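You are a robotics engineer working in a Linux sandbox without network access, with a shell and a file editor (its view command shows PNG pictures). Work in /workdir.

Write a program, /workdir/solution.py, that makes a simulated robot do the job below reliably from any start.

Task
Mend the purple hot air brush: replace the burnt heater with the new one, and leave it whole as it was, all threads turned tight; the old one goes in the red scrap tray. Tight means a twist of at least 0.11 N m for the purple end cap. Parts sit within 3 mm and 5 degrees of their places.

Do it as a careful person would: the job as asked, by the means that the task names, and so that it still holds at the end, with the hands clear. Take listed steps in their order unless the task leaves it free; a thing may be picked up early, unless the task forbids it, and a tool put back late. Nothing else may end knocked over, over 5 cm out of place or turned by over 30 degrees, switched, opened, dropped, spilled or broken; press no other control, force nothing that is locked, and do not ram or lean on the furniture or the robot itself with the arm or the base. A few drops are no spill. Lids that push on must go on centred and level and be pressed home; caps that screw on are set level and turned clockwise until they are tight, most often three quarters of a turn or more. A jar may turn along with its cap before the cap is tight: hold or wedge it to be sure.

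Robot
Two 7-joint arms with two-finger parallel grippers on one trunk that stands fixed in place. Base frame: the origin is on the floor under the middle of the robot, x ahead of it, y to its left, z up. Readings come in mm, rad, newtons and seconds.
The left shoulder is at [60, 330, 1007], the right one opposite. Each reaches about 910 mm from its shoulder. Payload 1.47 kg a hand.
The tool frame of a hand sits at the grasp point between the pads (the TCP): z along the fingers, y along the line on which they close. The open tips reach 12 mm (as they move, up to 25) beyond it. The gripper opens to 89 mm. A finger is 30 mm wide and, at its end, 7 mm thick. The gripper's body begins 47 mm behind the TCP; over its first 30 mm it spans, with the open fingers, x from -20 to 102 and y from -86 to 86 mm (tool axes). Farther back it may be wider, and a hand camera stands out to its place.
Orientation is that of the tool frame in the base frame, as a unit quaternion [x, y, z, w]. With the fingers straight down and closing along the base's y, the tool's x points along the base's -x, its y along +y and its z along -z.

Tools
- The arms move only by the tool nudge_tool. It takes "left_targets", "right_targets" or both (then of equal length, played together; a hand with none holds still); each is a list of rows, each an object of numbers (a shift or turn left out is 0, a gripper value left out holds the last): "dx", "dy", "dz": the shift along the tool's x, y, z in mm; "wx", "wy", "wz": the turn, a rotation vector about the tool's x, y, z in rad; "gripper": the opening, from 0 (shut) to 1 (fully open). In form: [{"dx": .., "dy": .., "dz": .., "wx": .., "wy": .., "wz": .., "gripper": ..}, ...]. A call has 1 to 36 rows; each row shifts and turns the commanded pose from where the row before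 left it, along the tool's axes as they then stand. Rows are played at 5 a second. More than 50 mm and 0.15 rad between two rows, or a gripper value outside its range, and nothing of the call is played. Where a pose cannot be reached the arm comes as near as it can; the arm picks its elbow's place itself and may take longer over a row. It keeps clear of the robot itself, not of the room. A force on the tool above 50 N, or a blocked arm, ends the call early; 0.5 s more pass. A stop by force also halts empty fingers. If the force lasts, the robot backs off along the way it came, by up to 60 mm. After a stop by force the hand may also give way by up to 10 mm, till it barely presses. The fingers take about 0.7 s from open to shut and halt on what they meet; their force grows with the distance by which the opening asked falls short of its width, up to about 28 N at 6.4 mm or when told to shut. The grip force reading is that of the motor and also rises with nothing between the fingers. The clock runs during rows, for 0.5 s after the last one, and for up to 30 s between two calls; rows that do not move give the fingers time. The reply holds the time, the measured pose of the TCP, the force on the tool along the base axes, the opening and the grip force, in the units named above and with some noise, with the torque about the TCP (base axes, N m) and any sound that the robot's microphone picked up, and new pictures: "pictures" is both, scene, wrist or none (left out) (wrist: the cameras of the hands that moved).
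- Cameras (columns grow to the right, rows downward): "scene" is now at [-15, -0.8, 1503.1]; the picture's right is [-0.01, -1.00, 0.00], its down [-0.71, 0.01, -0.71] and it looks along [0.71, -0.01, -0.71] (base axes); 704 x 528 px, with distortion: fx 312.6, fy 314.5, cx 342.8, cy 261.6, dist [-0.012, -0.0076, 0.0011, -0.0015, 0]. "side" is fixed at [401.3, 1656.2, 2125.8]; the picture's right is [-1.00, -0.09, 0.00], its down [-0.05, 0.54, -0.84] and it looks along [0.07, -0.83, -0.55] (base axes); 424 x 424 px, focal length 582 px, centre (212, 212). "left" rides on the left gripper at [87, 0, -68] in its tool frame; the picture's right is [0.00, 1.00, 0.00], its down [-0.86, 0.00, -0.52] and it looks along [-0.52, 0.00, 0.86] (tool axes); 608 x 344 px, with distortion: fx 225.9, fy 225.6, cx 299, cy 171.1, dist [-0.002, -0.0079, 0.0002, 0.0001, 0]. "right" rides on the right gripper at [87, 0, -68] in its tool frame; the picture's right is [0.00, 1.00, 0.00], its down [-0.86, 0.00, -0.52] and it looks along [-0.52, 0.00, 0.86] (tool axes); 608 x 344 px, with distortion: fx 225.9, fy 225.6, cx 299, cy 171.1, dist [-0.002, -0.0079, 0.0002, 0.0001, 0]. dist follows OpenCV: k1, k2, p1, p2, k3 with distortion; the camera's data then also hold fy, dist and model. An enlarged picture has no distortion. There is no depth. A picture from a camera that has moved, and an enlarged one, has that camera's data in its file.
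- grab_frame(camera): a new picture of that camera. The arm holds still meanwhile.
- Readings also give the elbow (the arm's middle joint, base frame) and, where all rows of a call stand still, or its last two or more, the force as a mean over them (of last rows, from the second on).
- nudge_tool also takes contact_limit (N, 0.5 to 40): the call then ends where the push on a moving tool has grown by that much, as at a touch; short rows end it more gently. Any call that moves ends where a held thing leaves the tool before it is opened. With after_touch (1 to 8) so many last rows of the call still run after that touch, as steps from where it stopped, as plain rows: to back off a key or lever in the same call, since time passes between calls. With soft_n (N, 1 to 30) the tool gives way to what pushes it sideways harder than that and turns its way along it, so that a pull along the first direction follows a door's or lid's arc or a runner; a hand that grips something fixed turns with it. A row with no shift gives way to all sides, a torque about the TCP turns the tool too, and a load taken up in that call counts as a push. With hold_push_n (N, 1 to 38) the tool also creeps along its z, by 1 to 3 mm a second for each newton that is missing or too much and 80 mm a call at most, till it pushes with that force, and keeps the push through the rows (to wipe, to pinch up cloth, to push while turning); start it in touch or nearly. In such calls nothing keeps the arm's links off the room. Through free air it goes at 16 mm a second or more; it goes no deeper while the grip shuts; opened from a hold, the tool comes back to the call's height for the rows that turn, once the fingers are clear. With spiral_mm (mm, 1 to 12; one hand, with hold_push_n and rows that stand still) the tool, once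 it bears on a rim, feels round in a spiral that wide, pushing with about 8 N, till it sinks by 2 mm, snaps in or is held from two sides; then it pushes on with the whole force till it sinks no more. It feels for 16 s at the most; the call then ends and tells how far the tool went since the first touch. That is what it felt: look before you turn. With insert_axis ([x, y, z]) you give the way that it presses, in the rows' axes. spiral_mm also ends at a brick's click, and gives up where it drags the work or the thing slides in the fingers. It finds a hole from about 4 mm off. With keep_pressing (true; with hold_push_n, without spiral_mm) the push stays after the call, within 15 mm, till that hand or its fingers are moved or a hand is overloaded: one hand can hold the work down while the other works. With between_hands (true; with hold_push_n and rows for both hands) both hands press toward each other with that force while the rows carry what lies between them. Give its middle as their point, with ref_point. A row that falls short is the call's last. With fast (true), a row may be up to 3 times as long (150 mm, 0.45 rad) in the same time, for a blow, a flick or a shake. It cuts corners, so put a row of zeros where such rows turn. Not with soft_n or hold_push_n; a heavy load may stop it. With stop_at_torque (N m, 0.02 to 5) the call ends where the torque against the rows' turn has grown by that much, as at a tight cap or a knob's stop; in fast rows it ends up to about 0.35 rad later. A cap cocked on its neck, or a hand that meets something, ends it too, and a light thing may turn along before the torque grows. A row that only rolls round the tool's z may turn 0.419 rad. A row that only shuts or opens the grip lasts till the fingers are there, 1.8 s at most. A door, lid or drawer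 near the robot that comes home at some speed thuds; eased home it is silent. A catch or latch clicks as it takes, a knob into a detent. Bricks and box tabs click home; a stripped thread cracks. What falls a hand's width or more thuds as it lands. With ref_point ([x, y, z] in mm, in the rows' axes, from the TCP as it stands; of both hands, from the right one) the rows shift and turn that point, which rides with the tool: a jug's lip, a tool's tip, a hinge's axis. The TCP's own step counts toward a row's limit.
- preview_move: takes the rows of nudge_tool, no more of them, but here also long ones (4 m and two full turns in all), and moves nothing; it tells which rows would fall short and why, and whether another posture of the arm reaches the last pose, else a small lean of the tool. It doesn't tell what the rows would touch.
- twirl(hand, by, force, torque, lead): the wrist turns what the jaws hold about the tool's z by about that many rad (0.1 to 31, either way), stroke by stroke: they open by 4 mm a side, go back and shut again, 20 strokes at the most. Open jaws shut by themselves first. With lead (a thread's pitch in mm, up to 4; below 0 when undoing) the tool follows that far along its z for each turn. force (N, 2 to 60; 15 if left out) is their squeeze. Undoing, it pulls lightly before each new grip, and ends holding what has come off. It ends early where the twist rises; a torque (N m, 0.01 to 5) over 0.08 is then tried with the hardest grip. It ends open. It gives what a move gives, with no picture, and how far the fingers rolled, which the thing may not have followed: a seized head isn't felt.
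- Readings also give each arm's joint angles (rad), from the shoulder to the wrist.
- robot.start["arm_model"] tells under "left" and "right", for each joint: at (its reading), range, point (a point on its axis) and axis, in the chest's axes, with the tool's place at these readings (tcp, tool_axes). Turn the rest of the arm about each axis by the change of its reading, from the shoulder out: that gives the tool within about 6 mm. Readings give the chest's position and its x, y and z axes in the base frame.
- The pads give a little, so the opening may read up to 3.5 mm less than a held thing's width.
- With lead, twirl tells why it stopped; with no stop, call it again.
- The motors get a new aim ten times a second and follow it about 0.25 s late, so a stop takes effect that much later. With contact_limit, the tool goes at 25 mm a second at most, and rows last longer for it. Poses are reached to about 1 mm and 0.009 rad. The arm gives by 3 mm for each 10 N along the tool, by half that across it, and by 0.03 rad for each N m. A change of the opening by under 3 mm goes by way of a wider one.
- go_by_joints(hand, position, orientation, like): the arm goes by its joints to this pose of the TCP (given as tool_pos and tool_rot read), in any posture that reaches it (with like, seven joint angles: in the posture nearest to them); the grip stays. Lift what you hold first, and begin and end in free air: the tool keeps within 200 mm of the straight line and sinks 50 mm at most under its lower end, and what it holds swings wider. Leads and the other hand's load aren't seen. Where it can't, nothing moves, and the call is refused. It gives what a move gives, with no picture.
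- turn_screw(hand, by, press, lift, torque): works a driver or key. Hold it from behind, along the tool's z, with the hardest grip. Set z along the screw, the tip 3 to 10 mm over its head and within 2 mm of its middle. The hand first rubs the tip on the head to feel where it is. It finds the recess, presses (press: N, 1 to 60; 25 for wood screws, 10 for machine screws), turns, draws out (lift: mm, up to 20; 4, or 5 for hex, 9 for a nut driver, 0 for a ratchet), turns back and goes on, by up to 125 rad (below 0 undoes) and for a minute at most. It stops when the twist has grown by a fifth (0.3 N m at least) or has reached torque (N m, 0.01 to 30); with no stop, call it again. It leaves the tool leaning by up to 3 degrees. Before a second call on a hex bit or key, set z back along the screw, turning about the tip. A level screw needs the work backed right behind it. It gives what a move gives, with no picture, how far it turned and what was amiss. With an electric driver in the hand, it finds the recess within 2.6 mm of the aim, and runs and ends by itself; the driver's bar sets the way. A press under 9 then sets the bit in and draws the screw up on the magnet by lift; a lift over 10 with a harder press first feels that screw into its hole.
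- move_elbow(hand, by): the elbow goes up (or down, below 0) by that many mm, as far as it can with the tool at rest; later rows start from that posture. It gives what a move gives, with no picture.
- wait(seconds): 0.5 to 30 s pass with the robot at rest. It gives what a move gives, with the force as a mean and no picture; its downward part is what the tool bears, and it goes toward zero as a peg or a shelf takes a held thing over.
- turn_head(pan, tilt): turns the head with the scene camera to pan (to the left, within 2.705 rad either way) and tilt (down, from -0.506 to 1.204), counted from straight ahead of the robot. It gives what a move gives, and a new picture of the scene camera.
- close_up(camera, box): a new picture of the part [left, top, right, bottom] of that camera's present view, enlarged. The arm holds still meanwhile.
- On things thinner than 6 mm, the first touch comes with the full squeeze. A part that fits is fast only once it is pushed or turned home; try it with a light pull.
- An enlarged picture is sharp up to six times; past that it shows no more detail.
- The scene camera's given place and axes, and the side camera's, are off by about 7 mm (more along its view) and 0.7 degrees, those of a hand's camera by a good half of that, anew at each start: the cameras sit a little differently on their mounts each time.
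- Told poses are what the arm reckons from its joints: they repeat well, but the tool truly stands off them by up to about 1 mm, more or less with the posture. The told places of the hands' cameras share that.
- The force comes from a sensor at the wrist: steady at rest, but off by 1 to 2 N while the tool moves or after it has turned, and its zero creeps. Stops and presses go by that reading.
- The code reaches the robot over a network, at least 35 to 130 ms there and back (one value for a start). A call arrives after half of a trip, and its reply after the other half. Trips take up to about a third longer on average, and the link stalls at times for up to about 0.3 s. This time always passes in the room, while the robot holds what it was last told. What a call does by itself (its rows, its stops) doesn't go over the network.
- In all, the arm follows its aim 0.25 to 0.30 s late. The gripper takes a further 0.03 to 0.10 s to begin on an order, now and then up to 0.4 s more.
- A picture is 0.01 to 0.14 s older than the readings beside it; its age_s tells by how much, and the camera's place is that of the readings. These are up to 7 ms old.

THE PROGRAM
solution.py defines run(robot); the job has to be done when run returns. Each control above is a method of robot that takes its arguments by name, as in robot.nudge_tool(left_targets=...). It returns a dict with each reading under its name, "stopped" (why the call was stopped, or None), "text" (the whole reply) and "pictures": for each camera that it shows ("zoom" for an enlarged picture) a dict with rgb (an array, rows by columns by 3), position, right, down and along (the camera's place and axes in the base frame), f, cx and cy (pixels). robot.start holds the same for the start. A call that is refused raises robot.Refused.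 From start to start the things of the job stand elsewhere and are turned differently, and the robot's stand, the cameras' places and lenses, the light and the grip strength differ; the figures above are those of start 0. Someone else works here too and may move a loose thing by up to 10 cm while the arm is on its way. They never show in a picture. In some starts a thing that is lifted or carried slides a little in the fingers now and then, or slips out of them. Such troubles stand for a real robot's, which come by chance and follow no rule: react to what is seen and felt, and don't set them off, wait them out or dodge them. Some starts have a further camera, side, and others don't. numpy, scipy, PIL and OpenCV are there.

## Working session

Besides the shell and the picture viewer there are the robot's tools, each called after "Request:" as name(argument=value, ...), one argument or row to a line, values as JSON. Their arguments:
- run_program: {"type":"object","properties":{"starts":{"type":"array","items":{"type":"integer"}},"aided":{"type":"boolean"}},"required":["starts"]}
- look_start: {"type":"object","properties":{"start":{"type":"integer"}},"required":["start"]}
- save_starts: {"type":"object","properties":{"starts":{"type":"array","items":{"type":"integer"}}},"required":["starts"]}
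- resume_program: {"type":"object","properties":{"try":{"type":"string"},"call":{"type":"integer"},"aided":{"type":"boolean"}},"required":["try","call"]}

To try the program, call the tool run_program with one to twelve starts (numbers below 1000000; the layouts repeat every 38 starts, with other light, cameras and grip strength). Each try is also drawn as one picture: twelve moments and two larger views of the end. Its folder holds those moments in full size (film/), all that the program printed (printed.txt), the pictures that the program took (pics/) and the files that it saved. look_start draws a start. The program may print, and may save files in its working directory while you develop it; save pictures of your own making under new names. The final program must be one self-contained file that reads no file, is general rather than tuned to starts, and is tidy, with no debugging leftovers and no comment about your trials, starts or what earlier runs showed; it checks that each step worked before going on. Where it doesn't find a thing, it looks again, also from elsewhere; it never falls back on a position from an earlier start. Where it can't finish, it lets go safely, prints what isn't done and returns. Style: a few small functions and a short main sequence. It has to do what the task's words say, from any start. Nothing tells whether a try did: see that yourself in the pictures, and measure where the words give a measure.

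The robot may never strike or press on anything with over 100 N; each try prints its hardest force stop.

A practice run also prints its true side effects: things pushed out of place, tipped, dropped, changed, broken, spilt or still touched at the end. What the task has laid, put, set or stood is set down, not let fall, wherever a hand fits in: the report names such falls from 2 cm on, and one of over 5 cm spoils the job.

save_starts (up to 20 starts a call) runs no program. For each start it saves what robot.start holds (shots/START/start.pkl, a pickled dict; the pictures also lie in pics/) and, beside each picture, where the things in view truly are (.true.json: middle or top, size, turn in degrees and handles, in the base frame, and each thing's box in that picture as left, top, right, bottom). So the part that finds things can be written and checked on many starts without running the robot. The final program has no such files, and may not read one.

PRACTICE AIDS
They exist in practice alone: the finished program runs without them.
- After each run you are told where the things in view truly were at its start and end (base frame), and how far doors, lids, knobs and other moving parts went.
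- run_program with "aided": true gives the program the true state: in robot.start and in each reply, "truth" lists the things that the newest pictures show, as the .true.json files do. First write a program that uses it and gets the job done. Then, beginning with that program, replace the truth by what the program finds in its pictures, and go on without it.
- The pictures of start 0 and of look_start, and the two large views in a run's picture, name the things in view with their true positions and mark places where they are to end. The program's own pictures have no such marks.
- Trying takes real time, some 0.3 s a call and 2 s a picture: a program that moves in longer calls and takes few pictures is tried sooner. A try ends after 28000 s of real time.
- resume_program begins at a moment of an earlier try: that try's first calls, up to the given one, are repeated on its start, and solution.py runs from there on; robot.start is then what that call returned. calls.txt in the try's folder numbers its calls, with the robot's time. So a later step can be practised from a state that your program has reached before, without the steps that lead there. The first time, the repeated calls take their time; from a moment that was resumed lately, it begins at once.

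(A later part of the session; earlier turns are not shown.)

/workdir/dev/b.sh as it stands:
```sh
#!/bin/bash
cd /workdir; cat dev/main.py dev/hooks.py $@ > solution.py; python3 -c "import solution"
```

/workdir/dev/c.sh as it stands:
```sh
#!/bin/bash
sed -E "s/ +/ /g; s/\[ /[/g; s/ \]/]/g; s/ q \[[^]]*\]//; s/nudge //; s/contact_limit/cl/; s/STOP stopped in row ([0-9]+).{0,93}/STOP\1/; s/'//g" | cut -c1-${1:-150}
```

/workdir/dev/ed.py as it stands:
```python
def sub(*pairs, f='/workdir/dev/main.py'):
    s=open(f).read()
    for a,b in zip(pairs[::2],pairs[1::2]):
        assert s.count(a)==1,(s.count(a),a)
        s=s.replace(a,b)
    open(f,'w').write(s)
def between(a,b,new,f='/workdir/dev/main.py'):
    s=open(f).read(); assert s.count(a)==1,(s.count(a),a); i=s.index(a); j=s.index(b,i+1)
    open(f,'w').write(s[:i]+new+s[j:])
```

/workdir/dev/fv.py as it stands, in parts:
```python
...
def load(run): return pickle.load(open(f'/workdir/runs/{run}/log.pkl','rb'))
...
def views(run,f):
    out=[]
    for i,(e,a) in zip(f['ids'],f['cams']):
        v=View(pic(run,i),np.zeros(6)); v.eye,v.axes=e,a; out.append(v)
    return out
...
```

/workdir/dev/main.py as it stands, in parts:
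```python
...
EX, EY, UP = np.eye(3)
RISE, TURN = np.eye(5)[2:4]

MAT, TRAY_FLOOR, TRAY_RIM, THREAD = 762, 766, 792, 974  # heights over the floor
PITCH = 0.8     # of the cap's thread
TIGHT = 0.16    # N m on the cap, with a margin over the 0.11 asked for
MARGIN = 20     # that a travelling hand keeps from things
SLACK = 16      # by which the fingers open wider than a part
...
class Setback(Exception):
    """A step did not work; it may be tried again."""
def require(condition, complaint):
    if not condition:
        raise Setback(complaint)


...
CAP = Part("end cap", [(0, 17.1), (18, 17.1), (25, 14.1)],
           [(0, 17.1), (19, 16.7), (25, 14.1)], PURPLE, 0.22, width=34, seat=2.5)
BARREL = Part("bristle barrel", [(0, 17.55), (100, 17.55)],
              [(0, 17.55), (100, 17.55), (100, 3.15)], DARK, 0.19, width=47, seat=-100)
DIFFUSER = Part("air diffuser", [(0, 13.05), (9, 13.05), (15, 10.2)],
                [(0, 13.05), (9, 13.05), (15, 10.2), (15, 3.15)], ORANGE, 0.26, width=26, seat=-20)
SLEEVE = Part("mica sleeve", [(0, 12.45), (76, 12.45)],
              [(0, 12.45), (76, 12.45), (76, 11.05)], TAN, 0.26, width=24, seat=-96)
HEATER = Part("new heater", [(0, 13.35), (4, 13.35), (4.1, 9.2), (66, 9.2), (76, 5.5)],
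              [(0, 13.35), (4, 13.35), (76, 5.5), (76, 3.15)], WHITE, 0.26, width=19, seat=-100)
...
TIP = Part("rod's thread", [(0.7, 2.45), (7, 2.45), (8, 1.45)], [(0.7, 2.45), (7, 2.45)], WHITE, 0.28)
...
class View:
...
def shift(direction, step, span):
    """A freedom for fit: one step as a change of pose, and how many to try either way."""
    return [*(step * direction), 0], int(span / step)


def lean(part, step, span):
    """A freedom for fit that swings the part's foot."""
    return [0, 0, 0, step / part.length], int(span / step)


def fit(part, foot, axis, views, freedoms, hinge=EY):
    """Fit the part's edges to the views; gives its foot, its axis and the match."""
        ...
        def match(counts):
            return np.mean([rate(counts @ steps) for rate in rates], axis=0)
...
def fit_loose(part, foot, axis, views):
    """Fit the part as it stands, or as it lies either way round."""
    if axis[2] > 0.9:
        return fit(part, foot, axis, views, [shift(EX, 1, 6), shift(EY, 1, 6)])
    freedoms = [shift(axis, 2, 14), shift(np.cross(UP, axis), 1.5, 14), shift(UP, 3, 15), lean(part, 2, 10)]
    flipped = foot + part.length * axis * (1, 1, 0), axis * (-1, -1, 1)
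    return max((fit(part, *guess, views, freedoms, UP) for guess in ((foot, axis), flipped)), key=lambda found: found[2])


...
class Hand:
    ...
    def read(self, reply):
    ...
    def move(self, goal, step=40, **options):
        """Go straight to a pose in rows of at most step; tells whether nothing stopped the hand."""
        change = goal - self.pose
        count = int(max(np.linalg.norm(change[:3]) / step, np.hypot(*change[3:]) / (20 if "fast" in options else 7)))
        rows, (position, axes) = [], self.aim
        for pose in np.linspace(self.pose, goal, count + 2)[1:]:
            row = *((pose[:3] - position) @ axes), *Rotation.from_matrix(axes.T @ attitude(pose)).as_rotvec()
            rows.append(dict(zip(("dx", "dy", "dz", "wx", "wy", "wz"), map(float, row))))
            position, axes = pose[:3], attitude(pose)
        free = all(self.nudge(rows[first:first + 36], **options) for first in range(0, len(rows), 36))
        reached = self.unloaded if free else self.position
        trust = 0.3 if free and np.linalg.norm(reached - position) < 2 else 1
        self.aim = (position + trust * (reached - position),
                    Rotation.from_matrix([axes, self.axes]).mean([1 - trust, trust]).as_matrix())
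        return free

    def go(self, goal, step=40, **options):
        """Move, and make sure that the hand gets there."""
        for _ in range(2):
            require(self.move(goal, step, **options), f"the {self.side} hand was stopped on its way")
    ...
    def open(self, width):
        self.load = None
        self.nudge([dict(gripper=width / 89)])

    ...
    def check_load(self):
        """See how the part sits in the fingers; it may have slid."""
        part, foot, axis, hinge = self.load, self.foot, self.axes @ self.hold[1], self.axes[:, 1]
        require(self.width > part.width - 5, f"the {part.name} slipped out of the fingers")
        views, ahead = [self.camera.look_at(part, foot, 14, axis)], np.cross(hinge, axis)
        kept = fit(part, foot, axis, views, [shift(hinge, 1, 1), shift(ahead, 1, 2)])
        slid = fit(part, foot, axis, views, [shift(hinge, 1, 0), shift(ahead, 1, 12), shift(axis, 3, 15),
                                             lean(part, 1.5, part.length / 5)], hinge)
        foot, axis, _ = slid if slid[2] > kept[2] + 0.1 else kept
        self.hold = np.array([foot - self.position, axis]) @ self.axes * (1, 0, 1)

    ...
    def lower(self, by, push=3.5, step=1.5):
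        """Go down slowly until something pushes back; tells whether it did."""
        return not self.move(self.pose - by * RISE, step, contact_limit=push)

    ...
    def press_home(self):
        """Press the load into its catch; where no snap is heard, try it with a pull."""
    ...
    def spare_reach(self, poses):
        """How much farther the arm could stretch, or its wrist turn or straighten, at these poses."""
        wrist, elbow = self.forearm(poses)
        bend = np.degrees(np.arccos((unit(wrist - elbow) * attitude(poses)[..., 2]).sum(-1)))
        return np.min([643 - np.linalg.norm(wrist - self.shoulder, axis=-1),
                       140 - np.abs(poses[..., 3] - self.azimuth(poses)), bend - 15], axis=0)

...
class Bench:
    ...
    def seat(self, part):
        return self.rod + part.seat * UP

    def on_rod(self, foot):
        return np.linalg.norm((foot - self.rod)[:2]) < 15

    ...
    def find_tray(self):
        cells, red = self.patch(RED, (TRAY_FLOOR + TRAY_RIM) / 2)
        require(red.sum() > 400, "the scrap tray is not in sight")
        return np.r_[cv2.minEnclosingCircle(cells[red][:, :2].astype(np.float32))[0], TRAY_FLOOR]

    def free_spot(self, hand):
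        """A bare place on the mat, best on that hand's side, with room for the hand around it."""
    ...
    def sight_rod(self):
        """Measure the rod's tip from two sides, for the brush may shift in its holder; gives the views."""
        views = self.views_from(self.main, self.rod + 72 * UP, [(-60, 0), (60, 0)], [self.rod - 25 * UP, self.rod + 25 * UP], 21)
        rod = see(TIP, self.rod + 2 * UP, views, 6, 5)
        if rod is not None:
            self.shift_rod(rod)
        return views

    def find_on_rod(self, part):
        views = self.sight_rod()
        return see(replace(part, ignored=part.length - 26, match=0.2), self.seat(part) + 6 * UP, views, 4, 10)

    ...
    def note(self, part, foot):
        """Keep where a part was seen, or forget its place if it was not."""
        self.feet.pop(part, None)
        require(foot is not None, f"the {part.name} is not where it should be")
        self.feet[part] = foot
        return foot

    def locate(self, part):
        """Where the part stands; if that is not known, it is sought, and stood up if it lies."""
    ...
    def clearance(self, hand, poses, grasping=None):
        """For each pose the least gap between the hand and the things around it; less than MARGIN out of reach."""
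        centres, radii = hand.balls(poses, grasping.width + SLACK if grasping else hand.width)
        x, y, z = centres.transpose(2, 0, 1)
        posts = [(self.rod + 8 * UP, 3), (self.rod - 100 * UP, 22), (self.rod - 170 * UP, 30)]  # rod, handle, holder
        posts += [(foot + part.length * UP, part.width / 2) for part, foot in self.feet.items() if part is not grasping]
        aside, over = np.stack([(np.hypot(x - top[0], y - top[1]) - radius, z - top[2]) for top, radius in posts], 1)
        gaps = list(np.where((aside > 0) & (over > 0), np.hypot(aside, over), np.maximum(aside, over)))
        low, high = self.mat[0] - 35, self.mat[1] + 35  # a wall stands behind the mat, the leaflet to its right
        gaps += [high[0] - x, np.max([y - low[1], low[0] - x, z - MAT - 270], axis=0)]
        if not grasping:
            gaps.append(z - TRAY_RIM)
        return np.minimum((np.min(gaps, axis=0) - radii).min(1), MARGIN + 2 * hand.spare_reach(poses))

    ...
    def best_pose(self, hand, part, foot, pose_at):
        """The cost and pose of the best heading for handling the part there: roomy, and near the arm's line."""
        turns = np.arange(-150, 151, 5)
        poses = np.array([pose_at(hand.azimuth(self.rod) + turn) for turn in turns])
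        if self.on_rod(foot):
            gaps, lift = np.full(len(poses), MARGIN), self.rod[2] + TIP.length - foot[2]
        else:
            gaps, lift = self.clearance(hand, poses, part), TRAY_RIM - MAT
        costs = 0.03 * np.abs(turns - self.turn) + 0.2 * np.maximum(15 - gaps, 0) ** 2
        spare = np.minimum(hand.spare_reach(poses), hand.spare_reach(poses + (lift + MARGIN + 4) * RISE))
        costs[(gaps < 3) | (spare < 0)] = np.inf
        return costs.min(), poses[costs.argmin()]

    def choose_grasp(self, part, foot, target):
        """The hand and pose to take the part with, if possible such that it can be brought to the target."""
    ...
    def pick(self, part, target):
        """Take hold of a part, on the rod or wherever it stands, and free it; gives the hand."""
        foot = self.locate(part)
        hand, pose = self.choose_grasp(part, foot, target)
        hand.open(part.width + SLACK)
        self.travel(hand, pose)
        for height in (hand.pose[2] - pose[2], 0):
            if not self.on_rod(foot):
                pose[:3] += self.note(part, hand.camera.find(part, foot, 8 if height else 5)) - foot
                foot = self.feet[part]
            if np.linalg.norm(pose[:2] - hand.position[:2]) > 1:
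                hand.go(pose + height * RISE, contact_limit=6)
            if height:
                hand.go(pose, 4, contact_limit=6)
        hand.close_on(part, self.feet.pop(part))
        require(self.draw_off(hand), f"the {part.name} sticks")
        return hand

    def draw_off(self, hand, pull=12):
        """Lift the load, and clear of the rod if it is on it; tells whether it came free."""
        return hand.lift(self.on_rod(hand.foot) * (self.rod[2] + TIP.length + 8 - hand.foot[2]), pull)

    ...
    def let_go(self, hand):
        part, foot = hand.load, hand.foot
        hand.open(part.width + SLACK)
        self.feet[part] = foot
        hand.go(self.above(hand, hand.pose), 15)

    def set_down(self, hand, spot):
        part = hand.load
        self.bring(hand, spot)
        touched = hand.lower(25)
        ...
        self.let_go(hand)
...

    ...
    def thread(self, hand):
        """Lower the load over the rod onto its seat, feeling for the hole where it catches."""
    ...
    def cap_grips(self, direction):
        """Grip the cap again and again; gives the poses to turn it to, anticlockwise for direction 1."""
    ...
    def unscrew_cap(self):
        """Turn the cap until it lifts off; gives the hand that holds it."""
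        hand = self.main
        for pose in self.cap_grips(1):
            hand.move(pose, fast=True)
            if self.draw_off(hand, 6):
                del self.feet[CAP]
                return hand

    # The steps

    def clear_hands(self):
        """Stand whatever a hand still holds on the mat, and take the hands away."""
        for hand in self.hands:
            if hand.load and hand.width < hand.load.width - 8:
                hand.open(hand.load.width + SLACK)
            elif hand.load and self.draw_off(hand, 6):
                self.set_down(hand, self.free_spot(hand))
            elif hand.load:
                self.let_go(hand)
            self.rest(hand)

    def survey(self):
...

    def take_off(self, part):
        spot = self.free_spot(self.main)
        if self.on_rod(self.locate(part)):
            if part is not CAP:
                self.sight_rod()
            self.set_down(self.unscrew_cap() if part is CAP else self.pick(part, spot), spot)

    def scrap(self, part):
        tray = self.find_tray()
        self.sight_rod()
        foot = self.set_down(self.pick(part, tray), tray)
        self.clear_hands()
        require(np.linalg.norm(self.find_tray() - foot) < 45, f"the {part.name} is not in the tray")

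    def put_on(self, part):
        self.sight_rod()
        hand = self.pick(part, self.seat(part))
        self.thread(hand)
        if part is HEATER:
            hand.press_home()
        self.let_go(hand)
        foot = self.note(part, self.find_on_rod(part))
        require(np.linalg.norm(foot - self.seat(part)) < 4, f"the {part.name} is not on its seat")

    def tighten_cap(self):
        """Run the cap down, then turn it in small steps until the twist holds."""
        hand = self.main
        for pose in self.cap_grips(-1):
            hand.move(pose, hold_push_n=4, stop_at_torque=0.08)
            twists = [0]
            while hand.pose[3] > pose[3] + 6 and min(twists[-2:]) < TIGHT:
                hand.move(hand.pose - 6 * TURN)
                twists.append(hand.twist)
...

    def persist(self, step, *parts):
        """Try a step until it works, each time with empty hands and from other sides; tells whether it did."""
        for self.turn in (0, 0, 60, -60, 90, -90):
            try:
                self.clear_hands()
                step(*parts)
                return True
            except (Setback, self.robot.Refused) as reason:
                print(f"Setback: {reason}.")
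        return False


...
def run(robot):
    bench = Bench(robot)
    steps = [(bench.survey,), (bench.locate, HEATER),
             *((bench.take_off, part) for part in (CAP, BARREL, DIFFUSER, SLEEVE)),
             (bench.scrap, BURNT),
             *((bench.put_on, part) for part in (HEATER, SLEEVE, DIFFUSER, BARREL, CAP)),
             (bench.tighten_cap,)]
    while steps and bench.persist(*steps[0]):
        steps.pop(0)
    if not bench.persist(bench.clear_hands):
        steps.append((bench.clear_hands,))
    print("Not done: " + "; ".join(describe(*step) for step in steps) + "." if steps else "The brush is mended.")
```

```bash
cd /workdir; grep -l crack runs/*/printed.txt; for s in 89 87; do echo == $s; grep -A200 "tighten_cap" runs/022_start$s/printed.txt | dev/c.sh 170 | head -52; done
```

```text
== 89
S[677.5] tighten_cap []
 m[678.9] l n1 [320.6 430.1 1119.5 0.3 9.6] F [0. 0. 0.2] Tz 0.0 w 50.0 
 m[683.0] l n13 [668.7 91. 1055.5 -21. 9.8] F [-0.1 0.3 0.2] Tz 0.0 w 50.0 
 m[684.6] l n1 [668.4 88.9 1053.4 -21.9 9.9] F [-0.3 0.2 0.] Tz 0.0 w 50.0 
 m[687.3] l n10 {cl: 6} [668.3 88.4 1014.1 -21.9 0.1] F [0. -0.2 0.1] Tz -0.01 w 50.0 
 f72 end cap l[81] k3 [667.4 89.3 981.7] d [-0.3 -0.1 -0.5] lean 0.0 s 0.54 err [-0.6 -0.7 -0.8] tilt 0 yaw 44.0
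 m[689.5] l n7 {fast: True} [668.2 89.2 1010.4 113.3 -0.2] F [-0.1 0.1 -0.3] Tz -0.02 w 50.0 
 m[690.8] l n1 [668.2 89. 1010.7 113.3 -0.2] F [0.5 0.6 0.4] Tz -0.01 w 34.0 
 m[699.0] l n36 {hold_push_n: 4, stop_at_torque: 0.08} [668.4 88.7 1010.2 -136. -0.4] F [0.9 0.8 4.5] Tz -0.02 w 34.0 
 m[700.3] l n3 {hold_push_n: 4, stop_at_torque: 0.08} [668.3 88.5 1010.2 -156.6 -0.4] F [0.2 0.8 3.3] Tz -0.03 w 34.0 
 m[701.3] l n1 [668.2 88.4 1007.1 -156.6 -0.4] F [0.3 0.7 0.1] Tz -0.04 w 49.6 
 f73 end cap l[82] k3 [667. 88.1 981.3] d [-0.7 -1.3 -0.5] lean 0.0 s 0.58 err [-1. 0.1 -0.2] tilt 1 yaw 134.0
 m[705.1] l n14 {fast: True} [667.7 90.1 1009.6 113.5 -0.1] F [0.4 0.1 0.1] Tz -0.02 w 49.6 
 m[706.4] l n1 [667.2 89.8 1009.8 113.4 -0.1] F [0.4 0.2 0.3] Tz -0.02 w 34.4 
 m[714.8] l n36 {hold_push_n: 4, stop_at_torque: 0.08} [668.2 90.2 1009.1 -135.8 0.2] F [-0.3 0.4 3.6] Tz -0.02 w 34.4 
 m[716.0] l n3 {hold_push_n: 4, stop_at_torque: 0.08} [667.6 90.3 1009.1 -156.6 0.1] F [0. 0.5 4.1] Tz -0.03 w 34.4 
 m[717.5] l n1 [667.7 90.5 1009.1 -156.6 0.1] F [0.1 0.5 -0.1] Tz -0.04 w 50.4 
 f74 end cap l[83] k3 [668.7 91.1 981.1] d [1. 1.7 -0.2] lean 0.0 s 0.55 err [-1.3 -0.9 -0.4] tilt 0 yaw -135.0
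 m[721.3] l n14 {fast: True} [667.2 90.5 1010.4 113.3 0.2] F [0. 0.4 0.2] Tz -0.02 w 50.4 
 m[722.5] l n1 [668.2 90.5 1010.8 113.4 0.3] F [1.8 1.8 1.7] Tz 0.0 w 34.0 
 m[730.5] l n36 {hold_push_n: 4, stop_at_torque: 0.08} [667.3 88.4 1010.3 -136. -0.4] F [2. 0.8 4.1] Tz -0.01 w 34.0 
 m[731.8] l n3 {hold_push_n: 4, stop_at_torque: 0.08} [667.3 88.5 1010.3 -156.6 -0.2] F [1. 1.3 4.3] Tz -0.03 w 34.0 
 m[733.6] l n1 [667. 88.2 1010.2 -156.6 -0.3] F [-0.1 0.9 0.1] Tz -0.04 w 50.0 
 f75 end cap l[84] k3 [666.6 88.4 980.4] d [-1.1 -1. -0.6] lean 0.0 s 0.59 err [-0.4 -0.6 -0.1] tilt 1 yaw -43.0
 m[737.3] l n14 {fast: True} [667.9 91.5 1009.4 113.8 -0.3] F [-0.2 0.7 -0.2] Tz -0.02 w 50.0 
 m[738.1] l n1 {fast: True} [667.8 90. 1010.9 113.1 0.3] F [0. 0. 0.2] Tz -0.03 w 50.0 
 m[739.2] l n1 [667.9 89.1 1011. 113. 0.1] F [-0.6 -0.7 0.] Tz -0.03 w 34.0 
 m[747.1] l n36 {hold_push_n: 4, stop_at_torque: 0.08} [669.3 89.9 1010.4 -136.1 -0.2] F [0.4 0.2 4.5] Tz -0.03 w 34.0 
 m[748.3] l n3 {hold_push_n: 4, stop_at_torque: 0.08} [669.7 89.8 1010.4 -156.7 -0.2] F [0.1 0.2 3.3] Tz 0.03 w 34.0 
 m[749.4] l n1 [668.3 89.5 1006.8 -156.7 0.2] F [0.4 0.6 0.1] Tz -0.04 w 50.0 
 f76 end cap l[85] k3 [670.1 89.8 979.9] d [2.4 0.4 -0.5] lean 0.0 s 0.57 err [0.1 -0.2 -0.6] tilt 0 yaw 48.0
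 m[753.1] l n14 {fast: True} [666.4 89. 1008.4 113.1 0.2] F [-0.1 0.4 0.] Tz -0.02 w 50.0 
 m[754.0] l n1 {fast: True} [667.5 89.9 1009.5 113.1 -0.] F [0.1 0.3 -0.3] Tz -0.02 w 50.0 
 m[755.2] l n1 [668.2 90.7 1010.1 113.7 0.1] F [1.8 1.8 0.4] Tz 0.0 w 34.0 
 m[756.3] l n36 {hold_push_n: 4, stop_at_torque: 0.08} [668.5 89.5 1009.9 109.7 0.2] F [0.6 1.3 0.3] Tz -0.08 w 34.0 STOP2 
 m[757.1] l n1 [669.2 89.2 1010.2 104.3 0.3] F [0.4 0.1 -0.1] Tz 0.08 w 34.0 
 m[758.8] l n1 [668.9 89.4 1010.2 98. 0.3] F [2.6 -0.5 0.] Tz 0.06 w 34.0 
 m[759.6] l n1 [669. 89.3 1010.2 92.1 0.3] F [1.5 0.4 -0.2] Tz 0.16 w 34.0 
 m[760.5] l n1 [669.1 89.1 1010.2 86.4 0.4] F [1.5 0.8 -0.1] Tz 0.25 w 34.0 
 m[762.5] l n1 [668.3 90.2 1009.9 85.8 0.4] F [0.3 0.4 -0.2] Tz -0.01 w 50.0 
 f77 end cap l[86] k3 [668.9 87.2 980.4] d [1.2 -2.2 0.5] lean 0.0 s 0.54 err [-0.1 -0.8 -0.1] tilt 1 yaw 21.0
 m[764.2] l n2 {fast: True} [667.4 90.2 1010.3 113.1 0.2] F [0. 0.7 -0.3] Tz -0.02 w 50.0 
 m[765.8] l n1 [667.9 90.1 1010.1 113.3 0.1] F [0.3 0.4 -0.1] Tz 0.0 w 34.4 
 m[766.7] l n36 {hold_push_n: 4, stop_at_torque: 0.08} [667.9 90.1 1010.1 112.2 0.1] F [0.4 0.7 0.] Tz -0.25 w 34.4 STOP2 
 m[767.6] l n1 [667.8 90.5 1010.1 107.1 -0.1] F [-0.5 0.1 0.7] Tz 0.31 w 34.4 
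 m[768.5] l n1 [667.9 90.8 1010.2 101.1 -0.] F [0.6 0.7 0.1] Tz 0.36 w 34.4 
 m[769.5] l n1 [667.6 90. 1010. 100.6 -0.] F [0.2 0.3 0.1] Tz -0.02 w 50.4 
 m[770.8] l n3 [668. 90. 1045.2 100.6 -0.] F [0.2 0.3 -0.5] Tz -0.01 w 50.4 
 m[774.5] l n15 [320.2 430.4 1120.6 -0.1 10.2] F [0.5 -0.3 -0.5] Tz 0.01 w 50.4 
 m[776.0] l go_by n0 [319.8 430.2 1119.8 -0.1 9.9] F [0.1 -0.1 0.1] Tz 0.0 w 50.4 
 m[776.8] l n1 {cl: 15} [320.7 430.1 1120.2 -0.1 10.] F [0.1 0. -0.1] Tz 0.0 w 50.4 
The brush is mended.
== 87
S[640.2] tighten_cap []
 m[641.4] l n1 [320.2 430. 1119.9 0. 10.1] F [-0.1 0.1 0.] Tz -0.01 w 50.4 
 m[645.0] l n11 [670.2 191.6 1055.3 -12.8 9.9] F [0.3 0.1 -0.1] Tz -0.01 w 50.4 
 m[648.6] l n11 {cl: 6} [669.2 190.4 1012.1 -12.7 0.1] F [-0.3 0.3 -0.2] Tz 0.02 w 50.4 
 f72 end cap l[81] k3 [669.9 191.1 981.5] d [0. 0.1 0.1] lean 0.0 s 0.54 err [-0.1 0.1 0.] tilt 0 yaw 46.0
 m[650.7] l n7 {fast: True} [669.8 190.2 1011.4 122.3 0.2] F [-0.5 0.1 0.] Tz -0.02 w 50.4 
 m[651.9] l n1 [670.2 190.2 1012. 122.3 -0.] F [-0.3 -0.3 2.6] Tz -0.02 w 34.0 
 m[659.7] l n36 {hold_push_n: 4, stop_at_torque: 0.08} [669.7 191.1 1011.6 -126.9 0.1] F [0.1 0.1 4.4] Tz 0.0 w 34.0 
 m[660.9] l n3 {hold_push_n: 4, stop_at_torque: 0.08} [669.6 191. 1011.6 -147.6 -0.] F [-0.2 0.3 4.1] Tz 0.0 w 34.0 
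 m[662.9] l n1 [669.9 190.1 1010.8 -147.6 0.1] F [-0.7 -0.1 0.2] Tz -0.01 w 49.9 
 f73 end cap l[82] k3 [669.3 191.3 981.] d [-0.6 0.3 -0.6] lean 0.0 s 0.55 err [0.3 0.3 -0.5] tilt 0 yaw 136.0
 m[666.5] l n14 {fast: True} [670.4 190. 1013.2 122.2 0.2] F [-0.1 0.5 0.2] Tz -0.01 w 49.9 
 m[667.2] l n1 {fast: True} [669.1 191.4 1010.7 122. -0.] F [-0.4 0.3 0.] Tz 0.0 w 49.9 
 m[668.4] l n1 [669.1 191.2 1011. 122. -0.] F [-0.5 0.2 0.3] Tz 0.0 w 34.5 
 m[677.0] l n36 {hold_push_n: 4, stop_at_torque: 0.08} [669.5 191.2 1010.8 -127. -0.] F [-0.2 -0.5 3.4] Tz 0.0 w 34.5 
 m[678.2] l n3 {hold_push_n: 4, stop_at_torque: 0.08} [669.7 191.2 1010.8 -147.8 -0.2] F [0.1 0.2 4.6] Tz 0.01 w 34.5 
 m[679.7] l n1 [669.6 191.2 1010.8 -148. -0.2] F [-0.3 0.3 -0.1] Tz -0.01 w 50.4 
 f74 end cap l[83] k3 [670.7 191.7 980.6] d [0.8 0.7 -0.3] lean 0.0 s 0.53 err [0.7 0.7 -0.9] tilt 0 yaw -134.0
 m[683.3] l n14 {fast: True} [669.3 191.6 1009.5 122.2 0.2] F [0.2 0.4 -0.2] Tz -0.01 w 50.4 
 m[684.5] l n1 [669.7 191.6 1010.3 122.3 0.3] F [0. 0.3 0.3] Tz 0.02 w 34.0 
 m[692.3] l n36 {hold_push_n: 4, stop_at_torque: 0.08} [669.7 191.5 1009.9 -127. 0.2] F [-1.4 -0.5 3.5] Tz 0.0 w 34.0 
 m[693.5] l n3 {hold_push_n: 4, stop_at_torque: 0.08} [670.2 191.5 1009.8 -147.7 0.1] F [-0.5 0. 3.6] Tz 0.0 w 34.0 
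 m[694.5] l n1 [669.2 191.5 1006.4 -147.7 0.1] F [0.1 0.2 0.1] Tz -0.02 w 49.9 
 f75 end cap l[84] k3 [670.6 191.8 980.3] d [0.7 0.8 -0.3] lean 0.0 s 0.53 err [0.6 0.8 -0.2] tilt 0 yaw -44.0
 m[698.2] l n14 {fast: True} [668.7 191.3 1009.4 122.2 0.2] F [-0.2 0.4 0.2] Tz 0.0 w 49.7 
 m[699.2] l n1 [668.9 191.2 1009.2 122.4 0.2] F [0.9 1.7 -0.2] Tz 0.01 w 34.5 
 m[707.0] l n36 {hold_push_n: 4, stop_at_torque: 0.08} [668.3 190.2 1008.9 -127.2 -0.] F [-0.3 -0.1 3.7] Tz 0.01 w 34.5 
 m[708.4] l n3 {hold_push_n: 4, stop_at_torque: 0.08} [668.4 190.5 1008.8 -145.4 -0.1] F [0.4 0.4 0.1] Tz -0.09 w 34.5 STOP3 
 m[709.4] l n1 [668.3 190.5 1008.9 -145.4 -0.1] F [0. 0.1 0.1] Tz -0.01 w 50.4 
 f76 end cap l[85] k3 [669.3 191.3 979.9] d [-0.6 0.2 -0.4] lean 0.0 s 0.53 err [0.3 0.3 -0.6] tilt 0 yaw 49.0
 m[712.9] l n14 {fast: True} [669.8 191.6 1009.5 122.8 -0.1] F [-0.4 0.1 0.1] Tz -0.02 w 50.4 
 m[713.9] l n1 [669.6 191.1 1010.7 122.8 -0.2] F [-0.7 -0.2 3.] Tz -0.03 w 34.5 
 m[714.8] l n36 {hold_push_n: 4, stop_at_torque: 0.08} [669.7 191.3 1010.7 120.3 -0.1] F [-0.2 -0.3 1.4] Tz -0.09 w 34.5 STOP2 
 m[715.6] l n1 [669.7 191.4 1010.7 114.9 -0.1] F [-0.1 -0.1 0.6] Tz 0.12 w 34.5 
 m[716.4] l n1 [669.4 191.3 1010.7 108.8 -0.1] F [-0.2 0. 0.2] Tz 0.16 w 34.5 
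 m[717.2] l n1 [669.5 191.4 1010.7 103.1 -0.1] F [0. -0.3 0.] Tz 0.18 w 34.5 
 m[718.2] l n1 [669.5 191.5 1010.7 102.6 -0.1] F [-0.2 0.3 0.3] Tz -0.01 w 49.7 
 f77 end cap l[86] k3 [669.5 191.6 979.6] d [-0.4 0.5 -0.2] lean 0.0 s 0.52 err [0.5 0.6 -0.9] tilt 0 yaw 29.0
 m[719.2] l n1 {fast: True} [670.3 190.8 1009.8 121.8 -0.2] F [-0.1 0.2 0.1] Tz -0.01 w 49.7 
 m[721.0] l n1 [670.1 190.8 1009.8 122.1 -0.2] F [0. 0.2 0.1] Tz 0.01 w 34.5 
 m[721.8] l n36 {hold_push_n: 4, stop_at_torque: 0.08} [670. 190.8 1009.9 121.8 -0.2] F [0. 0.1 0.4] Tz -0.15 w 34.5 STOP2 
 m[722.6] l n1 [670. 190.9 1009.9 116.7 -0.2] F [-0.2 -0.1 0.3] Tz 0.23 w 34.5 
 m[723.4] l n1 [670. 190.8 1009.9 110.7 -0.2] F [-0.2 0. 0.1] Tz 0.29 w 34.5 
 m[724.4] l n1 [670. 190.7 1009.9 110.1 -0.2] F [-0.2 0.2 0.2] Tz -0.01 w 50.4 
 m[725.6] l n3 [670. 191. 1051.9 110.1 -0.2] F [-0.3 0.3 -0.1] Tz -0.01 w 50.4 
 m[729.5] l n16 [319.9 431.1 1119.7 -0.2 10.] F [-0.3 0.2 0.1] Tz 0.0 w 50.4 
 m[730.9] l go_by n0 [320.2 429.8 1120.3 0.1 9.9] F [-0.1 0. -0.1] Tz 0.01 w 50.4 
 m[731.7] l n1 {cl: 15} [320.1 429.6 1120.4 0.1 10.] F [0.3 -0.5 0.] Tz 0.01 w 50.4 
The brush is mended.
END 731.7 cpu 35 
```

```bash
cd /workdir; cat > dev/e5.py <<'EOF'
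import sys; sys.path.insert(0,'/workdir/dev')
from ed import *
sub('''MAT, TRAY_FLOOR, TRAY_RIM, THREAD = 762, 766, 792, 974  # heights over the floor''',
    '''TABLE, MAT, TRAY_FLOOR, TRAY_RIM, THREAD = 750, 762, 766, 792, 974  # heights over the floor
CRUISE = MAT + 105  # what travels sideways stays above this, and so above any part on the mat''',
'''    """Fit the part as it stands, or as it lies either way round."""
    if axis[2] > 0.9:
        return fit(part, foot, axis, views, [shift(EX, 1, 6), shift(EY, 1, 6)])
    freedoms = [shift(axis, 2, 14), shift(np.cross(UP, axis), 1.5, 14), shift(UP, 3, 15), lean(part, 2, 10)]
    flipped = foot + part.length * axis * (1, 1, 0), axis * (-1, -1, 1)
    return max((fit(part, *guess, views, freedoms, UP) for guess in ((foot, axis), flipped)), key=lambda found: found[2])
''','''    """Fit the part as it stands on the mat or the table, or as it lies either way round."""
    if axis[2] > 0.9:
        ray = foot + part.length / 2 * UP - views[0].eye
        other = foot + (TABLE - MAT) * ray / ray[2], axis
        freedoms = [shift(EX, 1, 6), shift(EY, 1, 6)]
    else:
        other = foot + part.length * axis * (1, 1, 0), axis * (-1, -1, 1)
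        freedoms = [shift(axis, 2, 14), shift(np.cross(UP, axis), 1.5, 14), shift(UP, 3, 15), lean(part, 2, 10)]
    return max((fit(part, *guess, views, freedoms, UP) for guess in ((foot, axis), other)), key=lambda found: found[2])
''',
'''                    Rotation.from_matrix([axes, self.axes]).mean([1 - trust, trust]).as_matrix())
        return free
''','''                    Rotation.from_matrix([axes, self.axes]).mean([1 - trust, trust]).as_matrix())
        if self.load and self.width < 5:
            lost, self.load = self.load, None
            raise Setback(f"the {lost.name} slipped out of the fingers")
        return free
''',
'''        require(self.width > part.width - 5, f"the {part.name} slipped out of the fingers")
''','',
'''            gaps.append(z - TRAY_RIM)''','''            gaps.append(z - CRUISE + MARGIN)''',
'''            gaps, lift = np.full(len(poses), MARGIN), self.rod[2] + TIP.length - foot[2]
        else:
            gaps, lift = self.clearance(hand, poses, part), TRAY_RIM - MAT
''','''            gaps, clear = np.full(len(poses), MARGIN), self.rod[2] + TIP.length + MARGIN
        else:
            gaps, clear = self.clearance(hand, poses, part), CRUISE
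''',
'''hand.spare_reach(poses + (lift + MARGIN + 4) * RISE))''','''hand.spare_reach(poses + (clear + 4 - foot[2]) * RISE))''',
'''        foot = self.locate(part)
        hand, pose = self.choose_grasp(part, foot, target)
''','''        foot = self.locate(part)
        if part is CAP and self.on_rod(foot):
            return self.unscrew_cap()
        self.sight_rod()
        foot = self.feet[part]
        hand, pose = self.choose_grasp(part, foot, target)
''',
'''            if hand.load and hand.width < hand.load.width - 8:
                hand.open(hand.load.width + SLACK)
            elif hand.load and self.draw_off(hand, 6):''','''            if hand.load and self.draw_off(hand, 6):''',
'''                del self.feet[CAP]
                return hand
''','''                del self.feet[CAP]
                return hand

    def tighten_cap(self):
        """Run the cap down, then turn it in small steps until the twist holds."""
        hand = self.main
        for strokes, pose in enumerate(self.cap_grips(-1)):
            hand.move(pose, hold_push_n=4, stop_at_torque=TIGHT / 2)
            twists = [0]
            while hand.pose[3] > pose[3] + 6 and min(twists[-2:]) < TIGHT:
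                hand.move(hand.pose - 6 * TURN)
                twists.append(hand.twist)
            if min(twists[-2:]) >= TIGHT:
                self.let_go(hand)
                return require(strokes > 1, "the end cap jams at the start of its thread")
''')
between('''    def take_off(self, part):''','''    def persist(self''','''    def take_off(self, part):
        spot = self.free_spot(self.main)
        if self.on_rod(self.locate(part)):
            self.set_down(self.pick(part, spot), spot)

    def scrap(self, part):
        tray = self.find_tray()
        if np.linalg.norm(self.locate(part) - tray) > 40:
            self.set_down(self.pick(part, tray), tray)
            self.clear_hands()
            require(np.linalg.norm(self.locate(part) - self.find_tray()) < 40, f"the {part.name} is not in the tray")

    def put_on(self, part):
        hand = self.pick(part, self.seat(part))
        self.thread(hand)
        if part is HEATER:
            hand.press_home()
        self.let_go(hand)
        foot = self.note(part, self.find_on_rod(part))
        require(np.linalg.norm(foot - self.seat(part)) < 4, f"the {part.name} is not on its seat")
        if part is CAP:
            self.tighten_cap()

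    def give_up(self):
        """Put what the hands hold down where they are, and raise them."""
        for hand in self.hands:
            with suppress(Setback, self.robot.Refused):
                if hand.load:
                    hand.lower(hand.foot[2] - TABLE)
                    self.let_go(hand)

''')
sub('''             *((bench.put_on, part) for part in (HEATER, SLEEVE, DIFFUSER, BARREL, CAP)),
             (bench.tighten_cap,)]
''','''             *((bench.put_on, part) for part in (HEATER, SLEEVE, DIFFUSER, BARREL, CAP))]
''','''        steps.append((bench.clear_hands,))
''','''        steps.append((bench.clear_hands,))
        bench.give_up()
''')
EOF
python3 dev/e5.py; dev/b.sh; cat dev/t9.py | head -60
```

```text
import sys,pickle,time; sys.path.insert(0,'/workdir/dev')
from main import *
np.set_printoptions(precision=0,suppress=True,linewidth=200)
class R: start=pickle.load(open('/workdir/shots/0/start.pkl','rb'))
for b,h in [((620,140),(56,3)),((570,40),(50,-31)),((670,40),(56,-20)),((670,140),(56,0)),((620,140),(-55,10)),((620,140),(0,55)),((620,140),(0,-55)),((670,90),(40,40))]:
    B=Bench(R); B.rod=np.r_[b,979.]; B.mat=np.array([np.r_[b,762]+[-85,-295,0],np.r_[b,762]+[185,295,0]],float)
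    foot=np.r_[np.add(b,h),762.]
    for ex in (0,8):
        out=[]
        for hand in B.hands:
            for tilt in (-10,0,10,20,30,40,50,60):
                poses=np.array([grasp_pose(HEATER,foot+ex*UP,hd,tilt) for hd in range(-180,180,5)])
                g=np.where(hand.reaches(poses+54*RISE),B.clearance(hand,poses,HEATER),-1000)
                if g.max()>0: out.append('%s%d:%d@%d'%(hand.side[0],tilt,g.max(),poses[g.argmax(),3]))
        print(b,h,ex,*out)
```

```bash
cd /workdir; python3 - <<'EOF'
import re,glob,numpy as np
# seat check statistics: fits with two views and k3 on parts after put_on
for name in ['new heater','mica sleeve','air diffuser','bristle barrel','end cap']:
    rows=[]
    for f in sorted(glob.glob('runs/02[12]_*/printed.txt')):
        L=open(f).read().split('\n'); rod=None
        for l in L:
            m=re.match(r" f\d+ (.+?) [lr]\[(\d+), (\d+)\] k3 \[(.*?)\] d .* s ([\d.]+)",l)
            if m:
                p=np.array(m[4].split(),float)
                if m[1].startswith('rod'):
                    if float(m[5])>0.28: rod=p
                    rs=float(m[5])
                elif m[1]==name: rows.append(np.r_[p-rod,float(m[5]),rs])
    r=np.array(rows); print(name,len(r),'mean',r.mean(0).round(2),'min',r.min(0).round(2),'max',r.max(0).round(2))
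EOF
```

```text
Traceback (most recent call last):
  File "<stdin>", line 14, in <module>
TypeError: unsupported operand type(s) for -: 'float' and 'NoneType'
```

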